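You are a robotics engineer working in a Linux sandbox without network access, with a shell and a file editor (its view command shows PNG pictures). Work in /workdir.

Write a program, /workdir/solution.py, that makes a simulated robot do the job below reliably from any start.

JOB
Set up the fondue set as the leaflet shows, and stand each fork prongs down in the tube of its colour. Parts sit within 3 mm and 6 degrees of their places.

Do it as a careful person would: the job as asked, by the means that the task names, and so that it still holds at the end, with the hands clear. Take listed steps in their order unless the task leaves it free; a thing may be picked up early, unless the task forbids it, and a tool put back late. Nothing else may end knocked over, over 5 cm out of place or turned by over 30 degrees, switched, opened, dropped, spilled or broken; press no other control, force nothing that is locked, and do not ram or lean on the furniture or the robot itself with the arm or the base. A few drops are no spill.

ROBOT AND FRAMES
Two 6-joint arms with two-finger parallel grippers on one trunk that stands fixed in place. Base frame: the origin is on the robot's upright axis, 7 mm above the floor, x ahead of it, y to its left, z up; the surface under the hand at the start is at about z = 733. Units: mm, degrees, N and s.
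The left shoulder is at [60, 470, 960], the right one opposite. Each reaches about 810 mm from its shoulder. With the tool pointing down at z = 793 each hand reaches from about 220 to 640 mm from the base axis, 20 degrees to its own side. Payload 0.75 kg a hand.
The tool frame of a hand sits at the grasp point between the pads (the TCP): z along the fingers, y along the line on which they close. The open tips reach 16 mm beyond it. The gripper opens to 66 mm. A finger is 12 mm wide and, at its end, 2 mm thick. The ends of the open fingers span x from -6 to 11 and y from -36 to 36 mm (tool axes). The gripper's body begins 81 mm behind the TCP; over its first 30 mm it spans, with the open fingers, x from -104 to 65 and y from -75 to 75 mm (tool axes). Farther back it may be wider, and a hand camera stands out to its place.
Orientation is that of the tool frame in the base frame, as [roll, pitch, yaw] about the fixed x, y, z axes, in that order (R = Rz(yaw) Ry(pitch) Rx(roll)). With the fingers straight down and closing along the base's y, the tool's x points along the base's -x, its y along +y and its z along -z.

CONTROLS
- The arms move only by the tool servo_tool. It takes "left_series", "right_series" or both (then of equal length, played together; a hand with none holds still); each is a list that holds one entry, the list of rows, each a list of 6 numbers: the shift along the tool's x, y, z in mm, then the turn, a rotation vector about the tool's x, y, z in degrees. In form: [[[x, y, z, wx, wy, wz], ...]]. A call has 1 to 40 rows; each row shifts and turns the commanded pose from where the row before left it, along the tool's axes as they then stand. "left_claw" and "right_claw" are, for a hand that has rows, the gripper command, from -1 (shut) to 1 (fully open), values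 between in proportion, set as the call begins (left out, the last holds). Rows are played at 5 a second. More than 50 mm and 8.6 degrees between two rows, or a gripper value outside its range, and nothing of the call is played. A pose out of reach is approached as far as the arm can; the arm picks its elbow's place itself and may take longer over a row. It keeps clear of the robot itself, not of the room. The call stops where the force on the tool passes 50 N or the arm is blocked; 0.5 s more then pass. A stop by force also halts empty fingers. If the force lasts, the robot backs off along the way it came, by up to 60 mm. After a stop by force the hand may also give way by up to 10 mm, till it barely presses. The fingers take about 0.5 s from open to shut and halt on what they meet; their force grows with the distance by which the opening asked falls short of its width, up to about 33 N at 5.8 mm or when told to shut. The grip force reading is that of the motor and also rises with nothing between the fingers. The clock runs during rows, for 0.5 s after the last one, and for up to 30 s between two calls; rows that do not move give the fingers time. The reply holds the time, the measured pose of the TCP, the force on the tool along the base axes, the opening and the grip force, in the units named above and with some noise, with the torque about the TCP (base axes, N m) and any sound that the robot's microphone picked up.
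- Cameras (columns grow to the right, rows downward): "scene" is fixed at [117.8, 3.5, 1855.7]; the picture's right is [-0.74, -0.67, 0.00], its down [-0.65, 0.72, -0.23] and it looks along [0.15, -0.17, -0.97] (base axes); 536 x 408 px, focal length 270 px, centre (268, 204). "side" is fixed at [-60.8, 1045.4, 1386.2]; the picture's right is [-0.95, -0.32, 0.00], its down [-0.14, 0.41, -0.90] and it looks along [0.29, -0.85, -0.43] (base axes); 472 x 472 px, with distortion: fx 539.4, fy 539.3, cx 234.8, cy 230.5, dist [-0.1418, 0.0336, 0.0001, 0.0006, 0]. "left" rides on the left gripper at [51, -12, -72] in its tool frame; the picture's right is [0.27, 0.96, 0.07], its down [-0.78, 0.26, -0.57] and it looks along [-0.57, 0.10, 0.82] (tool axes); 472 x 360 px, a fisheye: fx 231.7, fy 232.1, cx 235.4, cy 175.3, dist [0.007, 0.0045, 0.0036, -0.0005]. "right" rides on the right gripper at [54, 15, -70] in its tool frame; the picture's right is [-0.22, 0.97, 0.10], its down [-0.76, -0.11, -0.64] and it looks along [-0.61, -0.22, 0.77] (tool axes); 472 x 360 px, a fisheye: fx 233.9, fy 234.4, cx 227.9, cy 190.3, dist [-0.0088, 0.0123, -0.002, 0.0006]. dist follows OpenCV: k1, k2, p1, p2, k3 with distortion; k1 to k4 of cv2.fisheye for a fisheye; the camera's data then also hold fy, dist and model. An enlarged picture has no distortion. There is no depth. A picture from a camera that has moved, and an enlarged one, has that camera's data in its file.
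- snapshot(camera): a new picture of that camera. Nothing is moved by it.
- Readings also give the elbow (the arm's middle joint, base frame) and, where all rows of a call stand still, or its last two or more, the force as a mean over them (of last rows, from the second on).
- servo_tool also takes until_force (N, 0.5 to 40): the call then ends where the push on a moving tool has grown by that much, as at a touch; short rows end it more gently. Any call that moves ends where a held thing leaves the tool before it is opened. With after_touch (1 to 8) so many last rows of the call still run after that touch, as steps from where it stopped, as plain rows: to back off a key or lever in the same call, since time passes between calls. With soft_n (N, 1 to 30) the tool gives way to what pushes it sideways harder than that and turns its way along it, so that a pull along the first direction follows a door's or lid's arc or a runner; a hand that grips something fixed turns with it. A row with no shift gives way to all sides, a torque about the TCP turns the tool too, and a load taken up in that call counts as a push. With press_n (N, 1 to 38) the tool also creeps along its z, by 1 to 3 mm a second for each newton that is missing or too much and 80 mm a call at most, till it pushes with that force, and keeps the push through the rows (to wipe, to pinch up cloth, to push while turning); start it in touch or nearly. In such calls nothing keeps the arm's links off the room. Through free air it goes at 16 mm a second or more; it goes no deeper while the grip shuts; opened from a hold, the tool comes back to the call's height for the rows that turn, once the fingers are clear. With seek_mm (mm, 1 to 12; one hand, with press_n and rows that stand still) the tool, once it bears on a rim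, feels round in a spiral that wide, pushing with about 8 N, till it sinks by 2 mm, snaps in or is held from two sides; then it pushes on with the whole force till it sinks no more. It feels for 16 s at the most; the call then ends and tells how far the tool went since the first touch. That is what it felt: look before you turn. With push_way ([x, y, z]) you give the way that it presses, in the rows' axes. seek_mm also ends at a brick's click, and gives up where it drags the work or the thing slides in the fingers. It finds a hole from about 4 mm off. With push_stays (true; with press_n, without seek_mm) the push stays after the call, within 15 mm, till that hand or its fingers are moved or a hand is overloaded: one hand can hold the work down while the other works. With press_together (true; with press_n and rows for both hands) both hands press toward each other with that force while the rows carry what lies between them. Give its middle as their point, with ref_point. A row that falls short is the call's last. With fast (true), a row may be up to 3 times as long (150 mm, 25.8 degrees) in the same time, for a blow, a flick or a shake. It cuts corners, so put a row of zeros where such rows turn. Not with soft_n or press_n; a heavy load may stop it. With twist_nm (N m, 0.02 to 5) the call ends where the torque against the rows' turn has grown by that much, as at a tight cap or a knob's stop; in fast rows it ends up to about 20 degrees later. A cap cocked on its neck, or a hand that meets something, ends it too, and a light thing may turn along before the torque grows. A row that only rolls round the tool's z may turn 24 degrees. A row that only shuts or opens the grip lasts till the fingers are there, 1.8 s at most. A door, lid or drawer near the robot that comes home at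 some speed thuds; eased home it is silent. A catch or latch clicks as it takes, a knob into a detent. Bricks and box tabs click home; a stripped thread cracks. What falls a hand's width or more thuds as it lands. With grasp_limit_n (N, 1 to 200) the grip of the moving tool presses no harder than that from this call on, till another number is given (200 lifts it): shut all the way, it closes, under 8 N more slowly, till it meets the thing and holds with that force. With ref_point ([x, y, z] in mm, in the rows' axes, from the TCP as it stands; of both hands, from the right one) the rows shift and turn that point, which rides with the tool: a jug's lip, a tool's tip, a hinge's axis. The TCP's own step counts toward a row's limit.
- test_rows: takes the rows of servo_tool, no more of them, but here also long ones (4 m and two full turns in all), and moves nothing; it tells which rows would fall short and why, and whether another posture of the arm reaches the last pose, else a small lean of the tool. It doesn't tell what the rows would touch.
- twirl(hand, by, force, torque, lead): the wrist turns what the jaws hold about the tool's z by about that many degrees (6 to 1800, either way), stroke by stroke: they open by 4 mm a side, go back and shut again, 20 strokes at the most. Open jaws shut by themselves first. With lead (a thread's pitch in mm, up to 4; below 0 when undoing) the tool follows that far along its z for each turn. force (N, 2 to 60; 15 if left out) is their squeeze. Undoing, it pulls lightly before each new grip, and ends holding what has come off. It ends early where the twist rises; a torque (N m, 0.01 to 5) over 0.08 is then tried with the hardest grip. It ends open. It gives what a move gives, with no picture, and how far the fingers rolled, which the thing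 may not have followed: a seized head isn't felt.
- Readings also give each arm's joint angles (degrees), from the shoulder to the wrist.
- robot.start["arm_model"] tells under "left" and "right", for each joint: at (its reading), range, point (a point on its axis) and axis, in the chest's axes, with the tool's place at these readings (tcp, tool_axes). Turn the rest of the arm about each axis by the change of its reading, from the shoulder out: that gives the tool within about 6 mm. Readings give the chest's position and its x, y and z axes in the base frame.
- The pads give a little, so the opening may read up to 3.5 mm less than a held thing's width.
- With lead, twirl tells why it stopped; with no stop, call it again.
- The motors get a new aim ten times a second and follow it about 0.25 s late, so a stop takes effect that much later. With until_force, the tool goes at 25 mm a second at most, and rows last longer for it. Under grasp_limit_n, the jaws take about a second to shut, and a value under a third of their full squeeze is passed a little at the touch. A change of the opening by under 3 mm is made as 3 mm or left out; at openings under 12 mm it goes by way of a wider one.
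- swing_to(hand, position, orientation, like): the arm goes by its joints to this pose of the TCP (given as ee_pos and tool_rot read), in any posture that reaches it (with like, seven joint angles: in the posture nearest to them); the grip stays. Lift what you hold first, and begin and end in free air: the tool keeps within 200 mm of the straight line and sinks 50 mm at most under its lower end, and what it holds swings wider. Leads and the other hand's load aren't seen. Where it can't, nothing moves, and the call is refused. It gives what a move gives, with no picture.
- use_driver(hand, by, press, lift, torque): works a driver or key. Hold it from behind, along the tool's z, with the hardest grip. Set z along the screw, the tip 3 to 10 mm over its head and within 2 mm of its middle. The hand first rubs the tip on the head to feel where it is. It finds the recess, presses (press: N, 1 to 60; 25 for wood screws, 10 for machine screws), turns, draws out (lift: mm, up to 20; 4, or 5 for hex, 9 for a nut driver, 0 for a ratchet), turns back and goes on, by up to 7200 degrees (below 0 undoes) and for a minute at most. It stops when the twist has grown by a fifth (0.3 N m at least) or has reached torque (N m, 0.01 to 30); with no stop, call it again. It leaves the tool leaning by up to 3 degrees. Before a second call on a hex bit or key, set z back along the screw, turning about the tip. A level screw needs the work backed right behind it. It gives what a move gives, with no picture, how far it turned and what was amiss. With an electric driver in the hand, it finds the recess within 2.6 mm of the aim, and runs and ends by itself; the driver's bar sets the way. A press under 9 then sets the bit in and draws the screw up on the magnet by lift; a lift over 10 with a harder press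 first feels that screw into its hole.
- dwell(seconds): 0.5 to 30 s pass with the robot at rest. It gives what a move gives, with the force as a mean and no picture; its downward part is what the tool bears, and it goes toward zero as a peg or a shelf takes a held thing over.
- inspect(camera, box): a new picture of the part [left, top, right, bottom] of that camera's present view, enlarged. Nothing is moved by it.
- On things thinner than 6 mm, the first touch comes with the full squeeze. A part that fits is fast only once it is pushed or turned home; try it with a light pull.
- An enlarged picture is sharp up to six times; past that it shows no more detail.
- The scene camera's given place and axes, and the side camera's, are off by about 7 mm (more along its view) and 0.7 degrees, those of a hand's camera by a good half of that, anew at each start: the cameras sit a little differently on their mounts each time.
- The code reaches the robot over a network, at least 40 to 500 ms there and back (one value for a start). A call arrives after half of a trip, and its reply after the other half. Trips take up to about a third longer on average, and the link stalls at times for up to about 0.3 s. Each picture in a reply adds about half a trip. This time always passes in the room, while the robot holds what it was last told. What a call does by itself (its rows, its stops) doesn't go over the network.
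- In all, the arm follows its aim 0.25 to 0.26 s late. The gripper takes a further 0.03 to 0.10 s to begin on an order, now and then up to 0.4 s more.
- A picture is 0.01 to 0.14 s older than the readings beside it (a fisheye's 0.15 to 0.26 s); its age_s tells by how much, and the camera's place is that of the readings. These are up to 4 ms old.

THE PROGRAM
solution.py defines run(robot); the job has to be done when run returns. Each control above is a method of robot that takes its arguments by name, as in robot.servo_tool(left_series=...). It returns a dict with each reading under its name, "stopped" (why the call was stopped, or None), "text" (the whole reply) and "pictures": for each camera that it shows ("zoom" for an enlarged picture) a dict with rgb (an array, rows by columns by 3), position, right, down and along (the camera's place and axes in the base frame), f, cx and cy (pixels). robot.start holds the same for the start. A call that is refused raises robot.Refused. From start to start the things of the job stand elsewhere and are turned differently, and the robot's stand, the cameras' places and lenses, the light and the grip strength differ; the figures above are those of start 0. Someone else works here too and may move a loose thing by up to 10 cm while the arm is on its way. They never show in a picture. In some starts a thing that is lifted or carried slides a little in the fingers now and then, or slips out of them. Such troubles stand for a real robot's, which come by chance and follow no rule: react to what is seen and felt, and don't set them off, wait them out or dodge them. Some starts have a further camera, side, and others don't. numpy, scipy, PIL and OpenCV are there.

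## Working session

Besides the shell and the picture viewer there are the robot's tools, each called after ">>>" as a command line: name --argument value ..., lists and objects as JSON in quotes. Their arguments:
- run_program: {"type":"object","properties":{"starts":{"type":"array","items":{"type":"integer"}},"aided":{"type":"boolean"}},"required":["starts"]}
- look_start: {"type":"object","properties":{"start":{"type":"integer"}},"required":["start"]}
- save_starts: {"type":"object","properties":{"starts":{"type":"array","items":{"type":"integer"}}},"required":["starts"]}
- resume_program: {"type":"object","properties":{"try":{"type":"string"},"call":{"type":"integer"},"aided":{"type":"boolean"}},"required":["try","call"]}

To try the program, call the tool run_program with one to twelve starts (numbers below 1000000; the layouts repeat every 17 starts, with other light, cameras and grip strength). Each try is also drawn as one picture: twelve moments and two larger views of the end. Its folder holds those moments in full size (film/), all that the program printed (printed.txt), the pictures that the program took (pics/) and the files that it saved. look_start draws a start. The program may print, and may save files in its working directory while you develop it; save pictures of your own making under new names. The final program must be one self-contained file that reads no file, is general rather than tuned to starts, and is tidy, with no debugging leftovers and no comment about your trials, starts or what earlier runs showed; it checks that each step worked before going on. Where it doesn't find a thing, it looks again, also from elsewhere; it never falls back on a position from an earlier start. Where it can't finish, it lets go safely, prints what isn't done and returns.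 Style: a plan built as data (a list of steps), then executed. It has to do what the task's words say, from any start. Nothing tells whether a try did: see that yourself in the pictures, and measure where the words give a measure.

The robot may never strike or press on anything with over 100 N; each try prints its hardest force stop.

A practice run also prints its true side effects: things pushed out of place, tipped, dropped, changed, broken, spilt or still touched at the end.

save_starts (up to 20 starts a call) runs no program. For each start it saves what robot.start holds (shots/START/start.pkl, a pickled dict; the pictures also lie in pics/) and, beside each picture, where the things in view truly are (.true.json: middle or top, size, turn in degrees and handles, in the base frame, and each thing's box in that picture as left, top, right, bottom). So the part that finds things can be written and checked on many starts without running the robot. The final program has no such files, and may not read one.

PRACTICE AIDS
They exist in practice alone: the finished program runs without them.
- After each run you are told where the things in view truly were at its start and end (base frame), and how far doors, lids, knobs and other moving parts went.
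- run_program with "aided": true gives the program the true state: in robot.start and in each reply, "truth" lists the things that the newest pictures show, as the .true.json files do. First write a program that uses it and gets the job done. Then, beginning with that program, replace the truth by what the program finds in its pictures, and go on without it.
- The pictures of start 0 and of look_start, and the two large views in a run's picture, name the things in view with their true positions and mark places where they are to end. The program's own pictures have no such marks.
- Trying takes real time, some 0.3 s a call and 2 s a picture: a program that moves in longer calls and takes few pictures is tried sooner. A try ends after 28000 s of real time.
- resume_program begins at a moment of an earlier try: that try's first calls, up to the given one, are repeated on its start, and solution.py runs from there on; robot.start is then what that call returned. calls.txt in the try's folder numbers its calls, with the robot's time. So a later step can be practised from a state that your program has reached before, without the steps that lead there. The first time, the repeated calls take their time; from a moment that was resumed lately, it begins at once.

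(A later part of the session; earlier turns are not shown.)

```bash
cd /workdir && cat src/g_arm.py
```

```text
# ---------------------------------------------------------------------------
# The arms: kinematics, the shape of a hand, and moves that allow for soft joints
# ---------------------------------------------------------------------------

UPPER_ARM, UPPER_BEND, FOREARM, WRIST = 305.8, 11.27, 300.0, 199.7
JOINT_AXES = (2, 1, 1, 2, 1, 2)
JOINT_LIMITS = np.array([[-130, -65, 28, -160, 12, -166], [130, 66, 160, 160, 118, 166]])
JOINT_COMFORT = np.array([[-70, -35, 55, -70, 35, -115], [70, 52, 135, 70, 95, 115]])
STIFFNESS = np.array([80, 80, 80, 10, 10, 10]) * math.pi / 180      # N m per degree
TOLERANCES = np.array([0.5, 0.5, 0.8, 0.45, 0.45, 0.45])                # of a fine move, along and round the base axes


def chain(q):
    """The frames of the six joints and of the tool, from the shoulder."""
    links = (turn(2, q[0]), turn(1, q[1] + UPPER_BEND), shift(z=UPPER_ARM) @ turn(1, q[2] - UPPER_BEND),
             shift(z=FOREARM) @ turn(2, q[3]), turn(1, q[4]), turn(2, q[5]), shift(z=WRIST))
    return list(itertools.accumulate(links, np.matmul))


def solve(tools):
    """Joint angles for tool poses given from the shoulder; out of reach, the elbow is straight."""
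    wrist = tools[..., :3, 3] - WRIST * tools[..., :3, 2]
    heading, out = np.arctan2(wrist[..., 1], wrist[..., 0]), np.hypot(wrist[..., 0], wrist[..., 1])
    cosine = np.clip(((wrist ** 2).sum(-1) - UPPER_ARM ** 2 - FOREARM ** 2) / (2 * UPPER_ARM * FOREARM), -1, 1)
    elbow = np.arccos(cosine)
    lean = np.arctan2(out, wrist[..., 2]) - np.arctan2(FOREARM * np.sin(elbow), UPPER_ARM + FOREARM * cosine)
    ahead = np.stack([np.cos(heading), np.sin(heading), 0 * heading], -1)
    c, s = np.cos(lean + elbow)[..., None], np.sin(lean + elbow)[..., None]
    m = np.stack([c * ahead - s * UP, np.cross(UP, ahead), s * ahead + c * UP], -2) @ tools[..., :3, :3]
    q = [heading, lean, elbow, np.arctan2(m[..., 1, 2], m[..., 0, 2]), np.arccos(np.clip(m[..., 2, 2], -1, 1)),
         np.arctan2(m[..., 2, 1], -m[..., 2, 0])]
    return np.degrees(np.stack(q, -1)) + [0, -UPPER_BEND, UPPER_BEND, 0, 0, 0]


def strain(q, slack=0.0):
    """Zero in easy postures, 4 for each joint at its limit, and infinite beyond that and the slack."""
    over = np.maximum((q[..., None, :] - JOINT_COMFORT) / (JOINT_LIMITS - JOINT_COMFORT), 0).max(-2)
    allowed = ((q >= JOINT_LIMITS[0] - slack) & (q <= JOINT_LIMITS[1] + slack)).all(-1)
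    return np.where(allowed, 4 * (over ** 2).sum(-1), np.inf)


HAND_BODY = (Wedge((-76, -22, 35, -75, 75), (-101, -22, 35, -75, 75)),
             Wedge((-101, -36, 30, -30, 30), (-150, -32, 30, -30, 30)),
             Wedge((-81, -110, -36, -28, 28), (-140, -110, -36, -28, 28)),
             Wedge((-62, 35, 68, -30, 30), (-105, 35, 72, -30, 30)))
ARM_RADIUS = 45.0
HAND = Shape(*HAND_BODY, Round(HERE, -WRIST - 30, -150, ARM_RADIUS))
LINK = Shape(Round(HERE, -FOREARM - 40, 0, ARM_RADIUS))
MOUNT = Shape(Block((-300, -640, 700), (180, 640, 831)), *[Round(shift(60, y), 831, 1000, 80) for y in (-470, 470)])


def finger_wedges(opening, tip, root, edges=()):
    """The two fingers between a section at their tip and one further back."""
    return [Wedge(*[(z, x0, x1, sign * (opening / 2 + y0), sign * (opening / 2 + y1))
                    for z, x0, x1, y0, y1 in (tip, root)], edges) for sign in (-1, 1)]


def seen_fingers(opening):
    """The fingers' ends as the camera on the same hand sees their edges."""
    return Shape(*finger_wedges(opening, (14.94, -1.24, 8.81, -0.16, 1.48), (-30, -18, 17.5, 4.54, 21.6),
                                ((0, 4), (1, 5), (2, 6), (0, 1))))


@functools.lru_cache(None)
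def whole_fingers(opening):
    middle = (-30, -18, 21, 3.5, 21.6)
    return Shape(*finger_wedges(opening, (FINGER_TIP, -2.7, 8.7, 0, 1.8), middle),
                 *finger_wedges(opening, middle, (-76, -25, 30, 4, 25)))


@functools.lru_cache(None)
def hand_points(opening):
    """Points on a hand, each with the room that it should be given."""
    solids = whole_fingers(opening).solids
    points = np.vstack([solid.surface(7 if solid in solids[:2] else 17) for solid in solids + HAND_BODY])
    return points, np.clip(0.15 * (FINGER_TIP - 8 - points[:, 2]), 0, 6)


class Trouble(Exception):
    """A step didn't go as planned."""


class Friction:
    """For each joint, a filter of the middle and the half width of its lag, beyond what the model gives."""

    def __init__(self):
        self.mean, self.covariance = np.zeros((6, 2)), np.tile(np.diag([0.15, 0.1]) ** 2, (6, 1, 1))

    def loosen(self, middle, width):
        self.covariance[:, 0, 0] += np.square(middle)
        self.covariance[:, 1, 1] += np.square(width)

    def lag(self, slack):
        return self.mean[:, 0] + slack * self.mean[:, 1]

    def spill(self, slack):
        return self.covariance[:, 0] + slack[:, None] * self.covariance[:, 1]

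    def variance(self, slack):
        return (self.spill(slack) * np.c_[np.ones(6), slack]).sum(1)

    def learn(self, slack, miss, noise):
        spill = self.spill(slack)
        gain = spill * ((np.abs(slack) > 0.9) / (self.variance(slack) + noise ** 2))[:, None]
        self.mean += gain * miss[:, None]
        self.covariance -= gain[:, :, None] * spill[:, None]


class Arm:
    """One arm. As a frame, it is the tool's pose by the joint readings and their believed offsets."""

    def __init__(self, robot, belief, side):
        self.robot, self.belief, self.side = robot, belief, side
        self.sign = 1 if side == "left" else -1
        self.shoulder = shift(60, 470 * self.sign, 960)
        self.base = Frame(belief, None, self.shoulder, loose((8, 8, 2.5, 0.15, 0.15, 0.15)))
        self.offsets = belief.allot(6)
        belief.fade(self.offsets, np.diag([1.2, 0.5, 0.5, 3, 3, 3.5]) ** 2)
        self.wobble = loose((0.25, 0.25, 0.25, 0.08, 0.08, 0.08))
        self.hand = Frame(belief, self, HERE, self.wobble)
        self.joints, self.opening, self.claw, self.held, self.mass = np.zeros(6), WIDEST, WIDEST, None, 0.0
        self.note(robot.start)
        self.lens = robot.start["pictures"][side]
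        mount = inverse(self.shoulder @ chain(self.joints)[-1]) @ camera_pose(self.lens)
        self.camera = Frame(belief, self.hand, mount, loose((3, 3, 5, 0.5, 0.5, 0.5)))
        self.command, self.slack, self.friction = self.joints.copy(), np.zeros(6), Friction()
        self.parked = False
        self.haste = 1.0            # the share of its full speed at which it travels
        self.source = None          # the frame in which, and the pose at which, it took up what it holds
        self.ceiling = -np.inf      # the height from which the hand came straight down to where it is

    def note(self, reply):
        """Takes the readings out of a reply."""
        rotation = Rotation.from_euler("xyz", reply[self.side + "_tool_rot"], degrees=True).as_matrix()
        self.note_tool(pose(reply[self.side + "_ee_pos"], rotation))
        self.opening = reply[self.side + "_opening"]

    def note_tool(self, tool):
        joints = solve(inverse(self.shoulder) @ tool)
        self.belief.fade(self.hand.index, self.wobble, math.exp(-norm(joints - self.joints) / 20))
        self.joints = joints

    def frames(self):
        return self.base.pose @ np.array(chain(self.joints + self.belief.mean[self.offsets]))

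    @property
    def pose(self):
        return self.frames()[-1]

    @property
    def empty(self):
        """Whether the fingers have shut on nothing."""
        return self.opening < 1.2

    def slopes(self):
        slopes = self.base.slopes()
        slopes[:, self.offsets] = np.transpose([adjoint(f)[:, 3 + k] for f, k in zip(self.frames(), JOINT_AXES)])
        return slopes

    def joints_for(self, tools):
        """The readings at which the hand truly has these poses."""
        return solve(inverse(self.base.pose) @ tools @ inverse(self.hand.local)) - self.belief.mean[self.offsets]

    def tool_at(self, joints):
        return self.base.pose @ chain(joints + self.belief.mean[self.offsets])[-1] @ self.hand.local

    def links_at(self, tools):
        """Points along the middle of the forearm and the wrist, for these poses of the hand."""
        heading, lean = np.radians(self.joints_for(tools)[..., :2] + [0, UPPER_BEND]).T
        elbows = self.shoulder[:3, 3] + UPPER_ARM * np.c_[np.sin(lean) * np.cos(heading),
                                                          np.sin(lean) * np.sin(heading), np.cos(lean)]
        wrists = tools[:, :3, 3] - WRIST * tools[:, :3, 2]
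        return np.concatenate([np.linspace(elbows, wrists, 10, axis=1), (wrists + 35 * tools[:, :3, 2])[:, None]], 1)

    def body(self):
        """The fingers, the hand and the forearm, as shapes with their poses."""
        return [(whole_fingers(round(self.opening)), self.hand.pose), (HAND, self.hand.pose), (LINK, self.frames()[3])]

    def fisheye(self, points):
        """The pixels of the hand's camera at which points of the base frame show."""
        seen = apply(inverse(self.camera.pose), points)
        angle = np.arctan2(np.hypot(seen[:, 0], seen[:, 1]), seen[:, 2])
        return unit(seen[:, :2]) * angle[:, None] * self.lens["f"] + [self.lens["cx"], self.lens["cy"]]

    def faces(self, points):
        """Which points, given in the tool's frame, lie in the field of the hand's camera."""
        pixels, size = self.fisheye(apply(self.hand.pose, points)), self.lens["rgb"].shape[1::-1]
        return ((pixels > 50) & (pixels < np.subtract(size, 50))).all(1)

    def lag(self, q, slack):
        """How far the command stands ahead of joints that are pushed forward (slack 1), back (-1) or not at all."""
        frames = chain(q)
        weight = 0.0081 * math.hypot(*frames[2][:2, 3]) + 0.0108 * math.hypot(*frames[4][:2, 3]) + 0.15
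        lag = [0, -0.15 - 0.19 * weight, -0.33, 0, 0, 0] + slack * [0.16, 0.5 + 0.072 * weight, 0.45, 0.1, 0.08, 0.12]
        if self.held and self.mass:
            middle = apply(frames[-1] @ self.held.local, self.held.shape.middle)
            levers = [np.cross(middle - f[:3, 3], UP) @ f[:3, k] for f, k in zip(frames, JOINT_AXES)]
            lag += self.mass * 0.00981 * np.array(levers) / STIFFNESS
        return lag + self.friction.lag(slack)

    def load(self, mass):
        """Tells the arm what it bears from now on."""
        before, self.mass = self.lag(self.joints, self.slack), mass
        change = self.lag(self.joints, self.slack) - before
        self.friction.loosen(0.4 * change, 0.1 * change)

    def swing(self, tool):
        """Goes by the joints to a pose as the readings give it."""
        q = solve(inverse(self.shoulder) @ tool)
        like = np.insert(q * [-self.sign, 1, 1, -self.sign, 1, -self.sign], 2, 0)
        angles = Rotation.from_matrix(tool[:3, :3]).as_euler("xyz", degrees=True)
        reply = self.robot.swing_to(hand=self.side, position=tool[:3, 3].tolist(), orientation=angles.tolist(),
                                    like=like.tolist())
        self.command, self.slack, self.friction = q, np.sign(q - self.joints), Friction()
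        self.note(reply)

    def play(self, commands, **options):
        """Sends joint commands as rows; a long step between two of them is split."""
        tools = [chain(self.command)[-1]]
        for before, after in zip([self.command, *commands], commands):
            distance, angle = gap(tools[-1], chain(after)[-1])
            count = int(max(distance / 45, angle / 7.5)) + 1
            tools += [chain(q)[-1] for q in np.linspace(before, after, count + 1)[1:]]
        rows = [unstep(inverse(a) @ b).tolist() for a, b in zip(tools, tools[1:])]
        options[self.side + "_claw"] = 2 * self.claw / WIDEST - 1
        for first in range(0, len(rows), 40):
            reply = self.robot.servo_tool(**{self.side + "_series": [rows[first:first + 40]]}, **options)
            self.note(reply)
            if reply["stopped"]:
                self.command, self.slack = self.joints + self.lag(self.joints, np.zeros(6)), np.zeros(6)
                self.friction.loosen(0.5, 0)
                self.haste = 0.7
                raise Trouble(f"the {self.side} arm was stopped ({reply['stopped']})")
        self.command = commands[-1]
        if self.held and self.empty:
            raise Trouble(f"the {self.held.name} has left the {self.side} hand")

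    def follow(self, path, free=True):
        """Moves through joint readings, one for each row; in free air, this teaches the joints' friction."""
        slacks = np.clip(np.diff([self.joints, *path], axis=0) / 0.02, -1, 1)
        commands = [q + self.lag(q, slack) for q, slack in zip(path, slacks)]
        if np.abs(slacks[0] - self.slack)[:3].max() > 0.6:
            commands.insert(0, self.joints + self.lag(self.joints, 0.8 * slacks[0]))
        far = 1 - math.exp(-norm(path[-1] - self.joints) / 30)
        self.friction.loosen(0.04 + 0.1 * far, 0.01 + 0.03 * far)
        self.parked = False
        self.play(commands)
        self.slack = slacks[-1]
        if free:
            self.friction.learn(self.slack, self.command - self.joints - self.lag(self.joints, self.slack),
                                0.12 + 0.15 * far)

    def straight(self, tool, pace=12.0):
        """Moves the hand straight to a pose, by about so many millimetres a row."""
        start = self.hand.pose
        distance, angle = gap(start, tool)
        shares = eased(int(max(distance / pace, angle / 3)) + 1)
        path = self.joints_for(np.array([blend(start, tool, share) for share in shares]))
        if np.isinf(strain(path, 7)).any():
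            raise Trouble(f"the {self.side} arm can't go straight there")
        self.follow(path)

    def creep(self, tool, point, free=True):
        """A short move that brings a point of the hand to its place. A large joint stays where it is
        if the wrist can make up for it, since it never stops just where it should."""
        wanted, spot = self.joints_for(tool) - self.joints, apply(self.hand.pose, point)
        effects = np.transpose([np.r_[np.radians(np.cross(f[:3, k], spot - f[:3, 3])), f[:3, k]]
                                for f, k in zip(self.frames(), JOINT_AXES)]) / TOLERANCES[:, None]
        options = []
        for moving in itertools.product((False, True), repeat=3):
            used, change = np.array([*moving, True, True, True]), np.zeros(6)
            change[used] = np.linalg.lstsq(effects[:, used], effects @ wanted, rcond=None)[0]
            scatter = used * np.sqrt(self.friction.variance(np.sign(change)) + 0.08 ** 2)
            options.append((norm(effects @ (change - wanted)) ** 2 + norm(effects * scatter) ** 2, moving, change))
        change = min(options, key=lambda option: option[:2])[2]
        self.follow(self.joints + eased(int(gap(self.hand.pose, tool)[0] / 3) + 1)[:, None] * change, free)

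    def offset(self, tool, point):
        """How far a point of the hand is from where it would be at this pose."""
        return apply(self.hand.pose, point) - apply(tool, point)

    def hover(self, tool, point, height, tolerance, rounds=8, free=True):
        """Comes to rest at a height over a pose, within the tolerance sideways."""
        for _ in range(rounds):
            off = self.offset(tool, point)
            way = off[2] - height
            if norm(off[:2]) < tolerance and abs(way) < 1.5 and gap(self.hand.pose, tool)[1] < 0.6 + 0.6 * tolerance:
                break
            self.creep(shift(z=height + (way if abs(way) < 1.2 else 0.15 * way * (way > 10))) @ tool, point, free)

    def sink(self, tool, point, floor=0.0):
        """Goes down to a height over a pose, or until it bears lightly on something; returns the height."""
        height, stalls, stride = self.offset(tool, point)[2], 0, 4.5
        while height > floor + 0.9 and stalls < 2:
            aim = max(height - stride, floor) - 2.5 * stalls
            self.creep(shift(z=aim) @ tool, point, free=False)
            before, height = height, self.offset(tool, point)[2]
            if before - height < 0.3 * (before - aim):
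                stalls += 1
            else:
                stalls, stride = 0, min(stride + 1.5, 10)
        return height

    def grip(self, opening, rows=3, **options):
        self.claw = float(np.clip(opening, 0, WIDEST))
        self.play([self.command] * rows, **options)


def eased(count):
    """Shares of a way, one for each row, that begin and end gently."""
    if count < 3:
        return np.arange(1, count + 1) / count
    speeds = np.minimum(np.minimum(np.arange(count + 2), np.arange(count + 2)[::-1]) + 0.6, 2.6)
    return np.cumsum(speeds) / speeds.sum()
```

```bash
cd /workdir && cat src/h_world.py src/e_belief.py
```

```text
# ---------------------------------------------------------------------------
# The world: all things, and looking at them
# ---------------------------------------------------------------------------

@dataclass
class Shot:
    """A picture, the frame of its camera, and the arm that carries the camera."""
    image: Image
    camera: Frame
    arm: Arm = None

    @property
    def back(self):
        """The base frame in the picture's axes."""
        return inverse(self.camera.pose @ self.image.turned)


def upright_at(place, point):
    """Level axes at a point of a thing that has this pose, in the thing's own frame."""
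    return inverse(place) @ shift(*apply(place, point))


class World:
    def __init__(self, robot):
        self.robot, self.belief = robot, Belief()
        self.table = Frame(self.belief, None, shift(z=733), loose((0, 0, 8, 0.03, 0.03, 0)))
        self.overview = robot.start["pictures"]["scene"]
        self.overhead = Frame(self.belief, None, camera_pose(self.overview), loose((7, 7, 12, 0.7, 0.7, 0.7)))
        self.arms = [Arm(robot, self.belief, side) for side in ("right", "left")]
        self.things = [Thing(self.belief, kind) for kind in (SLAB, LEAFLET, POT, RING, REST, BLOCK, COVER, CUP, TIN)]
        (self.slab, self.leaflet, self.pot, self.ring, self.rest, self.block,
         self.cover, self.cup, self.tin) = self.things
        self.forks = [Thing(self.belief, FORK, colour) for colour in COLOURS]
        self.legs = [Thing(self.belief, LEG) for _ in SOCKETS]
        self.things += self.forks + self.legs

    def others(self, thing=None):
        return [other for other in self.things if other.located and other is not thing]

    def screens(self, shot, thing):
        """All that may hide a thing in a picture."""
        back = shot.back
        screens = [(other.shape, back @ other.pose, 0.8) for other in self.others(thing)]
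        for arm in self.arms:
            if arm is shot.arm:
                screens.append((whole_fingers(round(arm.opening)), back @ arm.hand.pose, 0.5))
            elif not arm.parked:
                screens += [(shape, back @ place, 2.0) for shape, place in arm.body()]
        return screens

    def absorb(self, shot, thing, fit):
        self.belief.absorb(thing, shot.camera, shot.image.turned @ fit.at, fit.information, fit.pull)

    def measure(self, shot, thing, jolt=None, news=True, margin=0.04):
        """Fits a thing to a picture; a jolt is how it may have been shifted, which has to fit better by a margin.
        A good fit is taken in if it shows such a shift, or if the view is a new one."""
        screens, expected = self.screens(shot, thing), shot.back @ thing.pose
        covariance = self.belief.doubt(thing, shot.camera)

        def best_fit(doubt):
            return max((Sighting(shot.image, shape, screens).fit(expected, doubt)
                        for shape in (thing.shape, *thing.kind.variants)), key=lambda fit: fit.score)

        fit = best_fit(covariance)
        if jolt is not None:
            shifted = best_fit(covariance + jolt)
            if shifted.good and shifted.score > fit.score + margin and shifted.length > max(0.6 * fit.length, 25):
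                thing.loosen(jolt)
                fit, news = shifted, True
        if fit.good and news:
            self.absorb(shot, thing, fit)
        return fit

    def shots(self, arm, points, most=2, widest=220):
        """Enlarged pictures from a hand's camera that cover the points."""
        size, pixels = np.array(arm.lens["rgb"].shape[1::-1]), arm.fisheye(points)
        pixels = pixels[((pixels > 0) & (pixels < size)).all(1) & (np.linalg.norm(pixels - size / 2, axis=1) < 215)]
        groups = [pixels] if len(pixels) else []
        while 0 < len(groups) < most and np.ptp(groups[0], axis=0).max() > widest:
            along = groups[0][:, np.ptp(groups[0], axis=0).argmax()]
            first = along < (along.min() + along.max()) / 2
            groups = sorted([groups[0][first], groups[0][~first], *groups[1:]], key=lambda g: -np.ptp(g, axis=0).max())
        found = []
        for group in groups:
            half = np.clip(np.ptp(group, axis=0).max() / 2 + 12, 50, widest / 2 + 20)
            middle = np.clip((group.min(0) + group.max(0)) / 2, half, size - half)
            found.append(self.enlarge(arm, [*(middle - half), *(middle + half)]))
        return found

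    def zoom(self, arm, box):
        picture = self.robot.inspect(camera=arm.side, box=[float(side) for side in box])["pictures"]["zoom"]
        arm.note_tool(camera_pose(picture) @ inverse(arm.camera.nominal))
        return picture

    def enlarge(self, arm, box):
        return Shot(Image(self.zoom(arm, box)), arm.camera, arm)

    def look(self, arm, points, things, most=2):
        """Measures things (each with its jolt) round the points; returns the most telling fit of each."""
        shots = self.shots(arm, points, most)
        return {thing: max([self.measure(shot, thing, jolt) for shot in shots] or [Fit(HERE)],
                           key=lambda fit: (fit.good, fit.length)) for thing, jolt in things}

    def top_shot(self):
        """The table from the overhead camera."""
        height = self.table.pose[2, 3]
        whole = self.robot.snapshot(camera="scene")["pictures"]["scene"]
        tiles = [self.robot.inspect(camera="scene", box=box)["pictures"]["zoom"] for box in tile_boxes(whole, height)]
        return Shot(join_tiles(whole, tiles, self.overhead.pose, height), self.overhead)

    def top_shot_by(self, arm):
        """The table as far as a hand's camera sees it."""
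        size = np.array(arm.lens["rgb"].shape[1::-1])
        corners = [size * (x, y) for x in (0.08, 0.44) for y in (0.03, 0.49)]
        tiles = [self.zoom(arm, [*corner, *(corner + 0.48 * size)]) for corner in corners]
        return Shot(join_tiles(tiles[0], tiles[1:], arm.camera.pose, self.table.pose[2, 3]), arm.camera, arm)

    def survey(self):
        """Checks from above that the things are where they are believed to be, and searches for the others."""
        shot = self.top_shot()
        for thing in self.others():
            fit = self.measure(shot, thing, news=False)
            if thing.parent is self.table or thing.parent is self.slab and fit.length > 600:
                fit = self.measure(shot, thing, self.nudge(thing), False, 0.2 if thing.seated else 0.06)
            gone = thing.parent is self.table and not (fit.good or fit.hidden)
            if gone or thing.misses_at(thing.pose) > 1:
                thing.parent = None
        self.search(shot, self.things)
        return shot

    def search(self, shot, things):
        lost = [thing for thing in things if thing.parent is None]
        search = TopSearch(shot.image) if lost else None
        for thing in lost:
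            if thing.kind is LEG and self.block.located and not thing.missed:
                thing.put(self.block, BLOCK_HOLES[self.legs.index(thing)], loose((0.4, 0.4, 0.3, 1, 1, 0)))
            else:
                self.find(shot, search, thing)

    def nudge(self, thing, distance=5.0, angle=5.0):
        """The covariance of a push along the table."""
        lying = tilt_of(thing.pose) > 45
        return loose((distance, distance, 0, 0, 0, angle if thing.kind.period or lying else 0),
                     upright_at(thing.pose, thing.shape.middle * lying))

    def grey(self, shot):
        """The tone of the slab's top."""
        spots = [[x, y, 15] for x in range(30, 90, 10) for y in range(-80, 81, 10)]
        tones = shot.image.colours(apply(shot.back @ self.slab.pose, spots)) if self.slab.located else []
        return np.median(tones, 0) if len(tones) else np.zeros(3)

    def weights(self, shot, search, thing):
        """How likely it is, from what else lies there and from the colour, that the anchor is over each cell."""
        cells = search.cells.reshape(-1, 3)
        weights = np.ones(len(cells))
        if thing is self.rest:
            weights *= np.linalg.norm(cells - self.ring.local[:3, 3], axis=1) < 30 if self.ring.located else 0
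        else:
            eye = inverse(shot.back)[:3, 3]
            for other in self.others(thing):
                back = inverse(other.pose)
                covered = other.shape.hides(apply(back @ self.table.pose, cells), apply(back, eye), 0.0)
                weights[covered] *= 0.6 if other in (self.slab, self.rest) else 0.2
        if thing is self.leaflet and self.slab.located:
            weights *= cells[:, 0] > self.slab.local[0, 3] - 50
        if thing.colour:
            pixels = shot.image.pixels(apply(shot.back @ self.table.pose, search.cells + [0, 0, 12]))
            tones = cv2.remap(shot.image.smooth(1.5), pixels.astype(np.float32), None, cv2.INTER_LINEAR)
            weights *= likeness(tones, self.grey(shot), thing.colour).ravel()
        return weights.reshape(search.cells.shape[:2])

    def find(self, shot, search, thing):
        """Searches the table for a thing and gives it its place."""
        kind, table = thing.kind, shot.back @ self.table.pose
        sighting = Sighting(shot.image, thing.shape, self.screens(shot, thing))
        weights = self.weights(shot, search, thing)
        pitch, fits = max(2.0, 170 / (kind.shape.radius + norm(kind.anchor - kind.shape.middle))), []
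        for rest in kind.rests:
            period = kind.period if tilt_of(rest) < 45 else 360
            yaws = yaw_of(thing.local) + np.arange(-period / 2, period / 2 or 1, pitch)
            if kind is LEAFLET:
                yaws = np.arange(-135, -45, pitch)
            for place in search.candidates(table, kind, rest, yaws, weights, 4):
                sigma = (25 if kind is LEAFLET else 2.5, 2.5, 8, 0.5, 0.5, pitch if period else 0)
                about = HERE if kind is LEAFLET else upright_at(place, kind.anchor)
                fits.append((sighting.fit(table @ place, loose(sigma, about)), place, period))
        for fit, place, _ in fits:
            fit.score *= 0.8 ** thing.misses_at(self.table.pose @ place) * (fit.length > 1.5 * kind.shape.radius)
        fit, place, period = max(fits, key=lambda entry: entry[0].score, default=(Fit(HERE), HERE, 0))
        if fit.good:
            lifted, sigma = self.footing(thing, place)
            thing.put(self.table, lifted, loose((40, 40, *sigma, 20 if period else 0), upright_at(place, kind.anchor)))
            self.absorb(shot, thing, fit)

    def footing(self, thing, place):
        """The pose of a thing on what lies under it, and the doubt about its height and its tilt."""
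        if thing is self.leaflet:
            return place, (3, 2, 2)
        if thing is self.ring and (not self.rest.located or gap(self.rest.local, place)[0] < 25):
            return shift(z=12) @ place, (0.3, 0.2, 0.2)
        points = apply(self.table.pose @ place, thing.kind.points)
        touched = [other for other in self.others(thing) if thing.kind.grasps
                   and other.shape.distance(apply(inverse(other.pose), points)).min() < -4]
        return (shift(z=10) @ place, (8, 8, 8)) if touched else (place, (0.2, 0.15, 0.15))

    def tube_colours(self, shot):
        """The tube that belongs to each colour."""
        rim = [polar(8.2, angle, 72)[:3, 3] for angle in range(0, 360, 20)]
        tones = [shot.image.colours(apply(shot.back @ self.slab.pose @ tube, rim)) for tube in TUBES]
        shades = np.array([chroma(np.median(t, 0) - self.grey(shot)) if len(t) else np.zeros(2) for t in tones])
        order = max(itertools.permutations(range(len(TUBES))),
                    key=lambda order: (shades[list(order)] * list(COLOURS.values())).sum())
        return {colour: TUBES[k] for colour, k in zip(COLOURS, order)}


# ---------------------------------------------------------------------------
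# What is believed about every pose, and how surely
# ---------------------------------------------------------------------------

class Belief:
    """A Kalman filter over small corrections to all frames."""

    def __init__(self):
        self.mean, self.covariance = np.zeros(0), np.zeros((0, 0))

    def allot(self, count):
        first = len(self.mean)
        self.mean, self.covariance = np.pad(self.mean, (0, count)), np.pad(self.covariance, (0, count))
        return slice(first, first + count)

    def fade(self, index, covariance, keep=0.0):
        """Keeps this share of what is known about these corrections; the rest is drawn anew."""
        self.mean[index] *= keep
        self.covariance[index, :] *= keep
        self.covariance[:, index] *= keep
        self.covariance[index, index] += (1 - keep ** 2) * covariance

    @staticmethod
    def link(frame, other):
        """How the corrections move a frame against another, along the axes of the first."""
        return adjoint(inverse(frame.pose)) @ (frame.slopes() - other.slopes())

    def doubt(self, frame, other):
        link = self.link(frame, other)
        return link @ self.covariance @ link.T

    def absorb(self, frame, other, at, information, pull=np.zeros(6)):
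        """Takes in a measurement which says that the frame has the pose at in the other frame."""
        prior = self.mean.copy()
        for _ in range(3):
            link = self.link(frame, other)
            off = unstep(inverse(other.pose @ at) @ frame.pose) + link @ (prior - self.mean)
            spill = self.covariance @ link.T
            gain = spill @ np.linalg.inv(np.eye(6) + information @ link @ spill)
            self.mean = prior + gain @ (pull - information @ off)
        self.covariance -= gain @ information @ spill.T
        self.covariance = (self.covariance + self.covariance.T) / 2


class Frame:
    """A pose within a parent frame (or the base frame), with its correction in the belief."""

    def __init__(self, belief, parent=None, local=HERE, covariance=np.zeros((6, 6))):
        self.belief, self.index = belief, belief.allot(6)
        self.put(parent, local, covariance)

    def put(self, parent, local, covariance):
        self.parent, self.nominal = parent, local
        self.belief.fade(self.index, covariance)

    def loosen(self, covariance):
        self.belief.covariance[self.index, self.index] += covariance

    @property
    def local(self):
        return self.nominal @ step(self.belief.mean[self.index])

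    @property
    def pose(self):
        return self.parent.pose @ self.local if self.parent else self.local

    def slopes(self):
        slopes = self.parent.slopes() if self.parent else np.zeros((6, len(self.belief.mean)))
        slopes[:, self.index] += adjoint(self.pose)
        return slopes


class Thing(Frame):
    """A part or an obstacle. It has no parent for as long as its place isn't known."""

    def __init__(self, belief, kind, colour=None):
        super().__init__(belief)
        self.kind, self.colour = kind, colour
        self.name = f"{colour} {kind.name}" if colour else kind.name
        self.seated = False
        self.missed = []        # the places at which it was sought in vain

    def misses_at(self, place):
        return sum(norm(apply(place, self.shape.middle) - spot) < 12 for spot in self.missed)

    def lose(self):
        self.missed, self.parent, self.seated = [self.middle], None, False

    @property
    def located(self):
        return self.parent.located if isinstance(self.parent, Thing) else self.parent is not None

    @property
    def shape(self):
        return self.kind.shape

    @property
    def middle(self):
        return apply(self.pose, self.shape.middle)
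```

```bash
cd /workdir && cat src/i_plan.py src/k_main.py
```

```text
# ---------------------------------------------------------------------------
# Planning: grasps, places to set a thing down, routes and viewpoints
# ---------------------------------------------------------------------------

AMPLE = 45.0        # more room than this doesn't count
HOVER = 45.0        # how high over a grasp the hand comes and goes
RELEASE = 12.0      # how far the fingers open to let go


def room(obstacles, points, radii=0.0):
    """For each row of points, the least room between them and the obstacles (shapes with their poses)."""
    spots, radii = points.reshape(-1, 3), np.broadcast_to(radii, points.shape[:-1]).ravel()
    least, columns = np.full(len(spots), AMPLE), np.ascontiguousarray(spots.T)
    for shape, place in obstacles:
        corners, near = apply(place, shape.corners), np.ones(len(spots), bool)
        for values, low, high in zip(columns, corners.min(0) - AMPLE, corners.max(0) + AMPLE):
            near &= (values + radii > low) & (values - radii < high)
        if near.any():
            least[near] = np.minimum(least[near], shape.distance(apply(inverse(place), spots[near])) - radii[near])
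    return least.reshape(points.shape[:-1]).min(-1)


def crowding(spare):
    return 2.5 * (1 - np.minimum(spare / 14, 1)) ** 2


def carried(poses, points):
    """The points as they lie for each of the poses."""
    return points @ poses[:, :3, :3].transpose(0, 2, 1) + poses[:, None, :3, 3]


@dataclass
class Move:
    """One pick and place. The thing is gripped as if it were turned by spin, which leaves it as it was."""
    cost: float
    arm: Arm
    grasp: Grasp
    spin: np.ndarray
    spot: np.ndarray        # where it is set down for another grasp, if it can't go to its place at once


class Planner:
    def __init__(self, world):
        self.world = world
        self.ground = None

    def mark_ground(self):
        """Notes the outline round the things as they first lie: within it there is surely table."""
        points = np.vstack([apply(inverse(self.world.table.pose) @ thing.pose, thing.kind.points)
                            for thing in self.world.others() if thing is not self.world.leaflet])
        self.ground = cv2.convexHull(points[:, :2].astype(np.float32))

    def obstacles(self, arm, apart=None):
        found = [(thing.shape, thing.pose) for thing in self.world.others(apart)]
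        return found + [part for other in self.world.arms if other is not arm for part in other.body()]

    def clearance(self, arm, tools, opening, apart=None, load=None):
        """The room that the arm, with a load at its pose in the hand, has to things and to the table."""
        points, radii = hand_points(round(opening))
        if load:
            points = np.vstack([points, apply(load.local, load.kind.points)])
            radii = np.pad(radii, (0, len(load.kind.points)))
        points, obstacles = carried(tools, points), self.obstacles(arm, apart)
        around = np.minimum(room(obstacles + [(MOUNT, HERE)], points, radii),
                            room(obstacles, arm.links_at(tools), ARM_RADIUS))
        return around, (points[..., 2] - radii).min(1) - self.world.table.pose[2, 3]

    @staticmethod
    def effort(arm, tools, rise, slack=0.0):
        """The strain at poses of the tool and at a height over them; fingers that don't close level add to it."""
        low, high = arm.joints_for(tools), arm.joints_for(shift(z=rise) @ tools)
        return np.maximum(strain(low, slack), strain(high, slack + 2)) + 15 * tools[..., 2, 1] ** 2

    def grasp_costs(self, arm, thing, place, costs, rise=HOVER):
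        """Adds to the cost of each grasp its least cost at a place; also gives the spins with that cost."""
        kind = thing.kind
        tools = place @ kind.turns[:, None] @ kind.grips
        costs = costs + self.effort(arm, tools, rise)
        costs[costs > np.sort(costs, 0)[min(11, len(costs) - 1)]] = np.inf
        openings = np.array([grasp.opening for grasp in kind.grasps])
        for opening in np.unique(openings):
            chosen = np.isfinite(costs) & (openings == opening)
            if chosen.any():
                around, over = self.clearance(arm, tools[chosen], opening, thing)
                around = np.minimum(around, self.clearance(arm, shift(z=rise) @ tools[chosen], opening, thing)[0] - 5)
                points, radii = hand_points(round(opening))
                own = room([(kind.shape, place)], carried(tools[chosen], points), radii)
                costs[chosen] += np.where((around > 0.2) & (over > -1) & (own > 1), crowding(around), np.inf)
        return costs.min(0), kind.turns[costs.argmin(0)]

    def move_for(self, thing, target, rise, shunned=()):
        """The best way to bring a thing to its target, or else to a place from which that can be done."""
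        kind, picks, puts, moves = thing.kind, {}, {}, []
        own = np.array([grasp.cost + 1.5 * sum(grasp is other for other in shunned) for grasp in kind.grasps])
        feet = np.array([inverse(grasp.at)[:3, 3] for grasp in kind.grasps])
        for arm in self.world.arms:
            blind = 25.0 * kind.slender * ~arm.faces(feet)
            picks[arm] = self.grasp_costs(arm, thing, thing.pose, own)
            puts[arm] = self.grasp_costs(arm, thing, target, blind, rise)[0]
            moves.append(self.cheapest(arm, kind, picks[arm][0] + puts[arm], picks[arm][1]))
        if min(move.cost for move in moves) > 6:
            starts, ends = {arm: picks[arm][0] for arm in picks}, {arm: puts[arm] + own for arm in puts}
            for spot in self.spots(thing, starts, ends):
                onward = 4 + min(self.grasp_costs(arm, thing, spot, ends[arm])[0].min() for arm in ends)
                moves += [self.cheapest(arm, kind, self.grasp_costs(arm, thing, spot, costs + onward)[0], spins, spot)
                          for arm, (costs, spins) in picks.items()]
        best = min(moves, key=lambda move: move.cost)
        if np.isinf(best.cost):
            raise Trouble(f"there is no way to grip the {thing.name} and to put it in its place")
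        return best

    @staticmethod
    def cheapest(arm, kind, costs, spins, spot=None):
        k = np.argmin(costs)
        return Move(costs[k], arm, kind.grasps[k], spins[k], spot)

    def free_places(self, thing):
        """Poses in which a thing can be set down on the table, and a cost for how tight each one is."""
        kind, rest = thing.kind, thing.kind.rests[0]
        period, middle = kind.period if tilt_of(rest) < 45 else 360, apply(rest, kind.shape.middle)
        corners, inset = self.ground[:, 0], 0.6 * np.ptp(apply(rest, kind.points)[:, :2], axis=0).min() / 2 + 8
        places = np.array([self.world.table.pose @ flat(x, y, 0, yaw) @ shift(*-middle[:2]) @ rest
                           for x, y in itertools.product(*map(np.arange, corners.min(0), corners.max(0), (25, 25)))
                           if cv2.pointPolygonTest(self.ground, (float(x), float(y)), True) > inset
                           for yaw in np.arange(0, period or 1, 20)])
        outline = carried(places, thin_out(kind.points, 15))
        space = room([(other.shape, other.pose) for other in self.world.others(thing)] + [(MOUNT, HERE)], outline)
        inward = unit(np.diff(corners, axis=0, append=corners[:1])[:, ::-1] * [-1, 1])
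        inside = (outline[..., :2] @ inward.T - (corners * inward).sum(1)).min((1, 2))
        keep = (space > 14) & (inside > -0.5 * inset)
        return places[keep], 2 * (1 - space[keep] / AMPLE) ** 2

    def spots(self, thing, *moves, count=8):
        """Free places that promise easy moves, each move given as the costs of the grasps for each arm."""
        kind, (places, bounds) = thing.kind, self.free_places(thing)
        grips = kind.turns[:, None] @ kind.grips
        lying = kind.rests[0] @ grips
        spins, grasps = np.nonzero((lying[..., 2, 2] < -0.3) & (np.abs(lying[..., 2, 1]) < 0.1))
        for move in moves:
            least = np.full(len(places), np.inf)
            for arm, costs in move.items():
                usable = np.isin(grasps, np.argsort(costs)[:min(16, np.isfinite(costs).sum())])
                for spin, grasp in zip(spins[usable], grasps[usable]):
                    least = np.minimum(least, costs[grasp] + self.effort(arm, places @ grips[spin, grasp], HOVER))
            bounds += least
        chosen = []
        for k in np.argsort(bounds)[:np.isfinite(bounds).sum()]:
            if len(chosen) < count and all(sum(gap(places[k], other)) > 45 for other in chosen):
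                chosen.append(places[k])
        return chosen

    def place_for(self, arm, places, rise, costs=0.0):
        """The place, among these, to which the hand best brings what it holds."""
        tools = places @ inverse(arm.held.local)
        costs = costs + self.effort(arm, tools, rise, 4)
        best = np.argsort(costs)[:min(80, np.isfinite(costs).sum())]
        if len(best):
            around, over = self.clearance(arm, tools[best], min(arm.opening + RELEASE, WIDEST), arm.held)
            costs = np.where((around > -3) & (over > -6), costs[best] + crowding(around), np.inf)
            if np.isfinite(costs.min()):
                return places[best[costs.argmin()]]
        raise Trouble(f"the {arm.held.name} can't be put down the way it is held")

    @staticmethod
    def ways(arm, goal, shares):
        """Rows of poses from the hand to the goal: by the joints, or for a level load turning about the upright."""
        start = arm.hand.pose
        path = arm.joints + shares[:, None] * (arm.joints_for(goal) - arm.joints)
        found = [np.array([arm.tool_at(q) for q in path])]
        if arm.held and arm.held.kind.level:
            x, y, z = (np.array([start[:3, 3], goal[:3, 3]]) - arm.shoulder[:3, 3]).T
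            first, last = np.c_[np.hypot(x, y), np.degrees(np.arctan2(y, x)), z]
            twist = yaw_of(goal @ inverse(start))
            for angle in (twist - math.copysign(360, twist), twist):
                found.insert(0, np.array([
                    pose((arm.shoulder @ polar(*(first + share * (last - first))))[:3, 3],
                         (turn(2, share * angle) @ blend(start, turn(2, -twist) @ goal, share))[:3, :3])
                    for share in shares]))
        return found

    def doubt(self, arm):
        """By how many millimetres the hand may be off against the things."""
        return math.sqrt(np.trace(self.world.belief.doubt(arm.hand, self.world.slab)[:3, :3]))

    def route(self, arm, goal):
        """Joint readings, one for each row, that lead the hand and its load to the goal with room to spare."""
        steps, wanted, tried = np.linspace(0, 1, 31), min(20 + 1.5 * self.doubt(arm), AMPLE - 1), []
        for way in self.ways(arm, goal, steps ** 2 * (3 - 2 * steps)):
            outward = unit((way[:, :3, 3] - arm.shoulder[:3, 3]) * [1, 1, 0])
            for rise, draw in sorted(itertools.product((0, 25, 55, 95, 150, 220), (0, 60, 140)), key=sum):
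                tools = way.copy()
                tools[:, :3, 3] += np.sin(np.pi * steps)[:, None] * (rise * UP - draw * outward)
                path = arm.joints_for(tools)
                if np.isinf(strain(path[1:], 6)).any() or np.abs(np.diff(path, axis=0)).max() > 30:
                    continue
                spare = np.minimum(*self.clearance(arm, tools, max(arm.opening, arm.claw), arm.held, arm.held))
                away = np.linalg.norm(tools[:, None, :3, 3] - tools[[0, -1], :3, 3], axis=2)
                need = np.minimum((spare[[0, -1]] - 1.5 + 0.25 * away).min(1), wanted)
                if (spare >= need).all():
                    return self.paced(arm, tools, path)
                tried.append(((spare - np.minimum(need, 6)).min(), len(tried), tools, path))
        if not tried or max(tried)[0] < 0:
            raise Trouble(f"the {arm.side} arm finds no free way")
        return self.paced(arm, *max(tried)[2:])

    @staticmethod
    def paced(arm, tools, path):
        pace = arm.haste * (26 if arm.held else 36)
        gaps = np.array([gap(a, b) for a, b in zip(tools, tools[1:])])
        efforts = np.max([gaps[:, 0], 5.5 * gaps[:, 1], 4.5 * np.abs(np.diff(path, axis=0)).max(1)], 0) / pace
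        marks = np.r_[0, np.cumsum(efforts + 1e-6)]
        return np.transpose([np.interp(eased(int(marks[-1]) + 1) * marks[-1], marks, q) for q in path.T])

    def viewpoints(self, arm, points, distances, seen_from=(), apart=None):
        """Poses of the hand, the best first, from which its camera sees the points, unlike those it has had."""
        aim = shift(*points.mean(0))
        tools = np.array([aim @ turn(2, heading) @ turn(1, 180 - lean) @ turn(2, roll) @ shift(20, 0, -distance)
                          for lean in (10, 25, 40, 55, 68) for heading in range(0, 360, 20)
                          for roll in range(-120, 121, 40) for distance in distances])
        joints = arm.joints_for(tools)
        costs = strain(joints) + np.abs(joints - arm.joints).max(1) / 150
        costs += np.linalg.norm(tools[:, :3, 3] - aim[:3, 3], axis=1) / 150
        for other in seen_from:
            costs += 4 * np.exp(-np.linalg.norm((joints - other) * [1, 1, 1, 1, 1.5, 0.6], axis=1) / 50)
        best = np.argsort(costs)[:min(150, np.isfinite(costs).sum())]
        if not len(best):
            return []
        spare = np.minimum(*self.clearance(arm, shift(z=-1.5 * self.doubt(arm)) @ tools[best], arm.claw))
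        best, obstacles = best[spare > 30][:60], self.obstacles(arm, apart)
        for k in best:
            eye = (tools[k] @ arm.camera.local)[:3, 3]
            hidden = [shape.hides(apply(inverse(at), points), apply(inverse(at), eye)) for shape, at in obstacles]
            costs[k] += 8 * np.any(hidden, 0).mean()
        return tools[best[np.argsort(costs[best])]]


# ---------------------------------------------------------------------------
# The plan, and carrying it out
# ---------------------------------------------------------------------------

TRIES = 6


def make_plan(world, tubes):
    """The steps of the leaflet. Sockets and tubes are filled from the far side to the near one."""
    def farness(place):
        return -norm((world.slab.pose @ place)[:2, 3] - world.arms[0].shoulder[:2, 3])

    seat = SEAT @ FLOOR
    cup = Step("set the burner cup in its seat", [world.cup], seat @ turn(2, -15), 6, 1)
    tin = Step("put the fuel tin in the cup", [world.tin], seat @ shift(z=4), 18, 2, (cup,))
    cover = Step("put the cover on the burner", [world.cover], seat @ flat(0, 0, 22, 15), 10, 3, (cup, tin))
    legs = [Step("stand a leg in its socket", world.legs, socket @ FLOOR, 23, 4)
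            for socket in sorted(SOCKETS, key=farness)]
    ring = Step("set the iron ring on the legs", [world.ring], seat @ shift(z=80), 9, 5, tuple(legs), (cover,))
    pot = Step("set the caquelon on the ring", [world.pot], seat @ shift(z=85), 4, 6, (ring,))
    forks = [Step(f"stand the {fork.name} in its tube", [fork], tubes[fork.colour] @ FLOOR, 70, 7,
                  play=3.0, allowed=(10.0, 14.0))
             for fork in sorted(world.forks, key=lambda fork: farness(tubes[fork.colour]))]
    return [cup, tin, cover, *legs, ring, pot, *forks]


def attempt(worker, action, *arguments):
    """The result of an action, or None after a trouble, from which the worker then recovers."""
    troubles = (Trouble, worker.robot.Refused, np.linalg.LinAlgError)
    try:
        return action(*arguments)
    except troubles as trouble:
        print(f"Trouble: {trouble}.")
    for remedy in (worker.recover, worker.recover, worker.recover, worker.retreat):
        with contextlib.suppress(*troubles):
            remedy()
            break
    return None


def judge(plan):
    """A step is done if its part is in its place. One that is only just within its limits
    is done anew while tries are left and nothing rests on it."""
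    for step in plan:
        if step.part and not step.part.seated:
            step.part = None
        covered = any(later.part and step in later.guides + later.after for later in plan)
        step.done = bool(step.part) and (covered or step.tries == TRIES
                                         or step.error() < min(0.6 + 0.1 * step.tries, 1.0))


def next_step(plan):
    ready = [step for step in plan
             if not step.done and step.tries < TRIES and all(other.done for other in step.guides + step.after)]
    return min(ready, key=lambda step: (step.stage, step.tries // 2), default=None)


def run(robot):
    worker = Worker(robot)
    tubes = next(filter(None, (attempt(worker, worker.prepare) for _ in range(TRIES))), None)
    if not tubes:
        print("Not done: everything, since the slab wasn't found.")
        return
    plan = make_plan(worker.world, tubes)
    while step := next_step(plan):
        step.tries += 1
        attempt(worker, worker.install, step)
        attempt(worker, worker.look_over)
        judge(plan)
    undone = [step.text for step in plan if not step.part or step.error() > 1]
    print("Not done: " + "; ".join(undone) + "." if undone else "The fondue set is set up.")
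```

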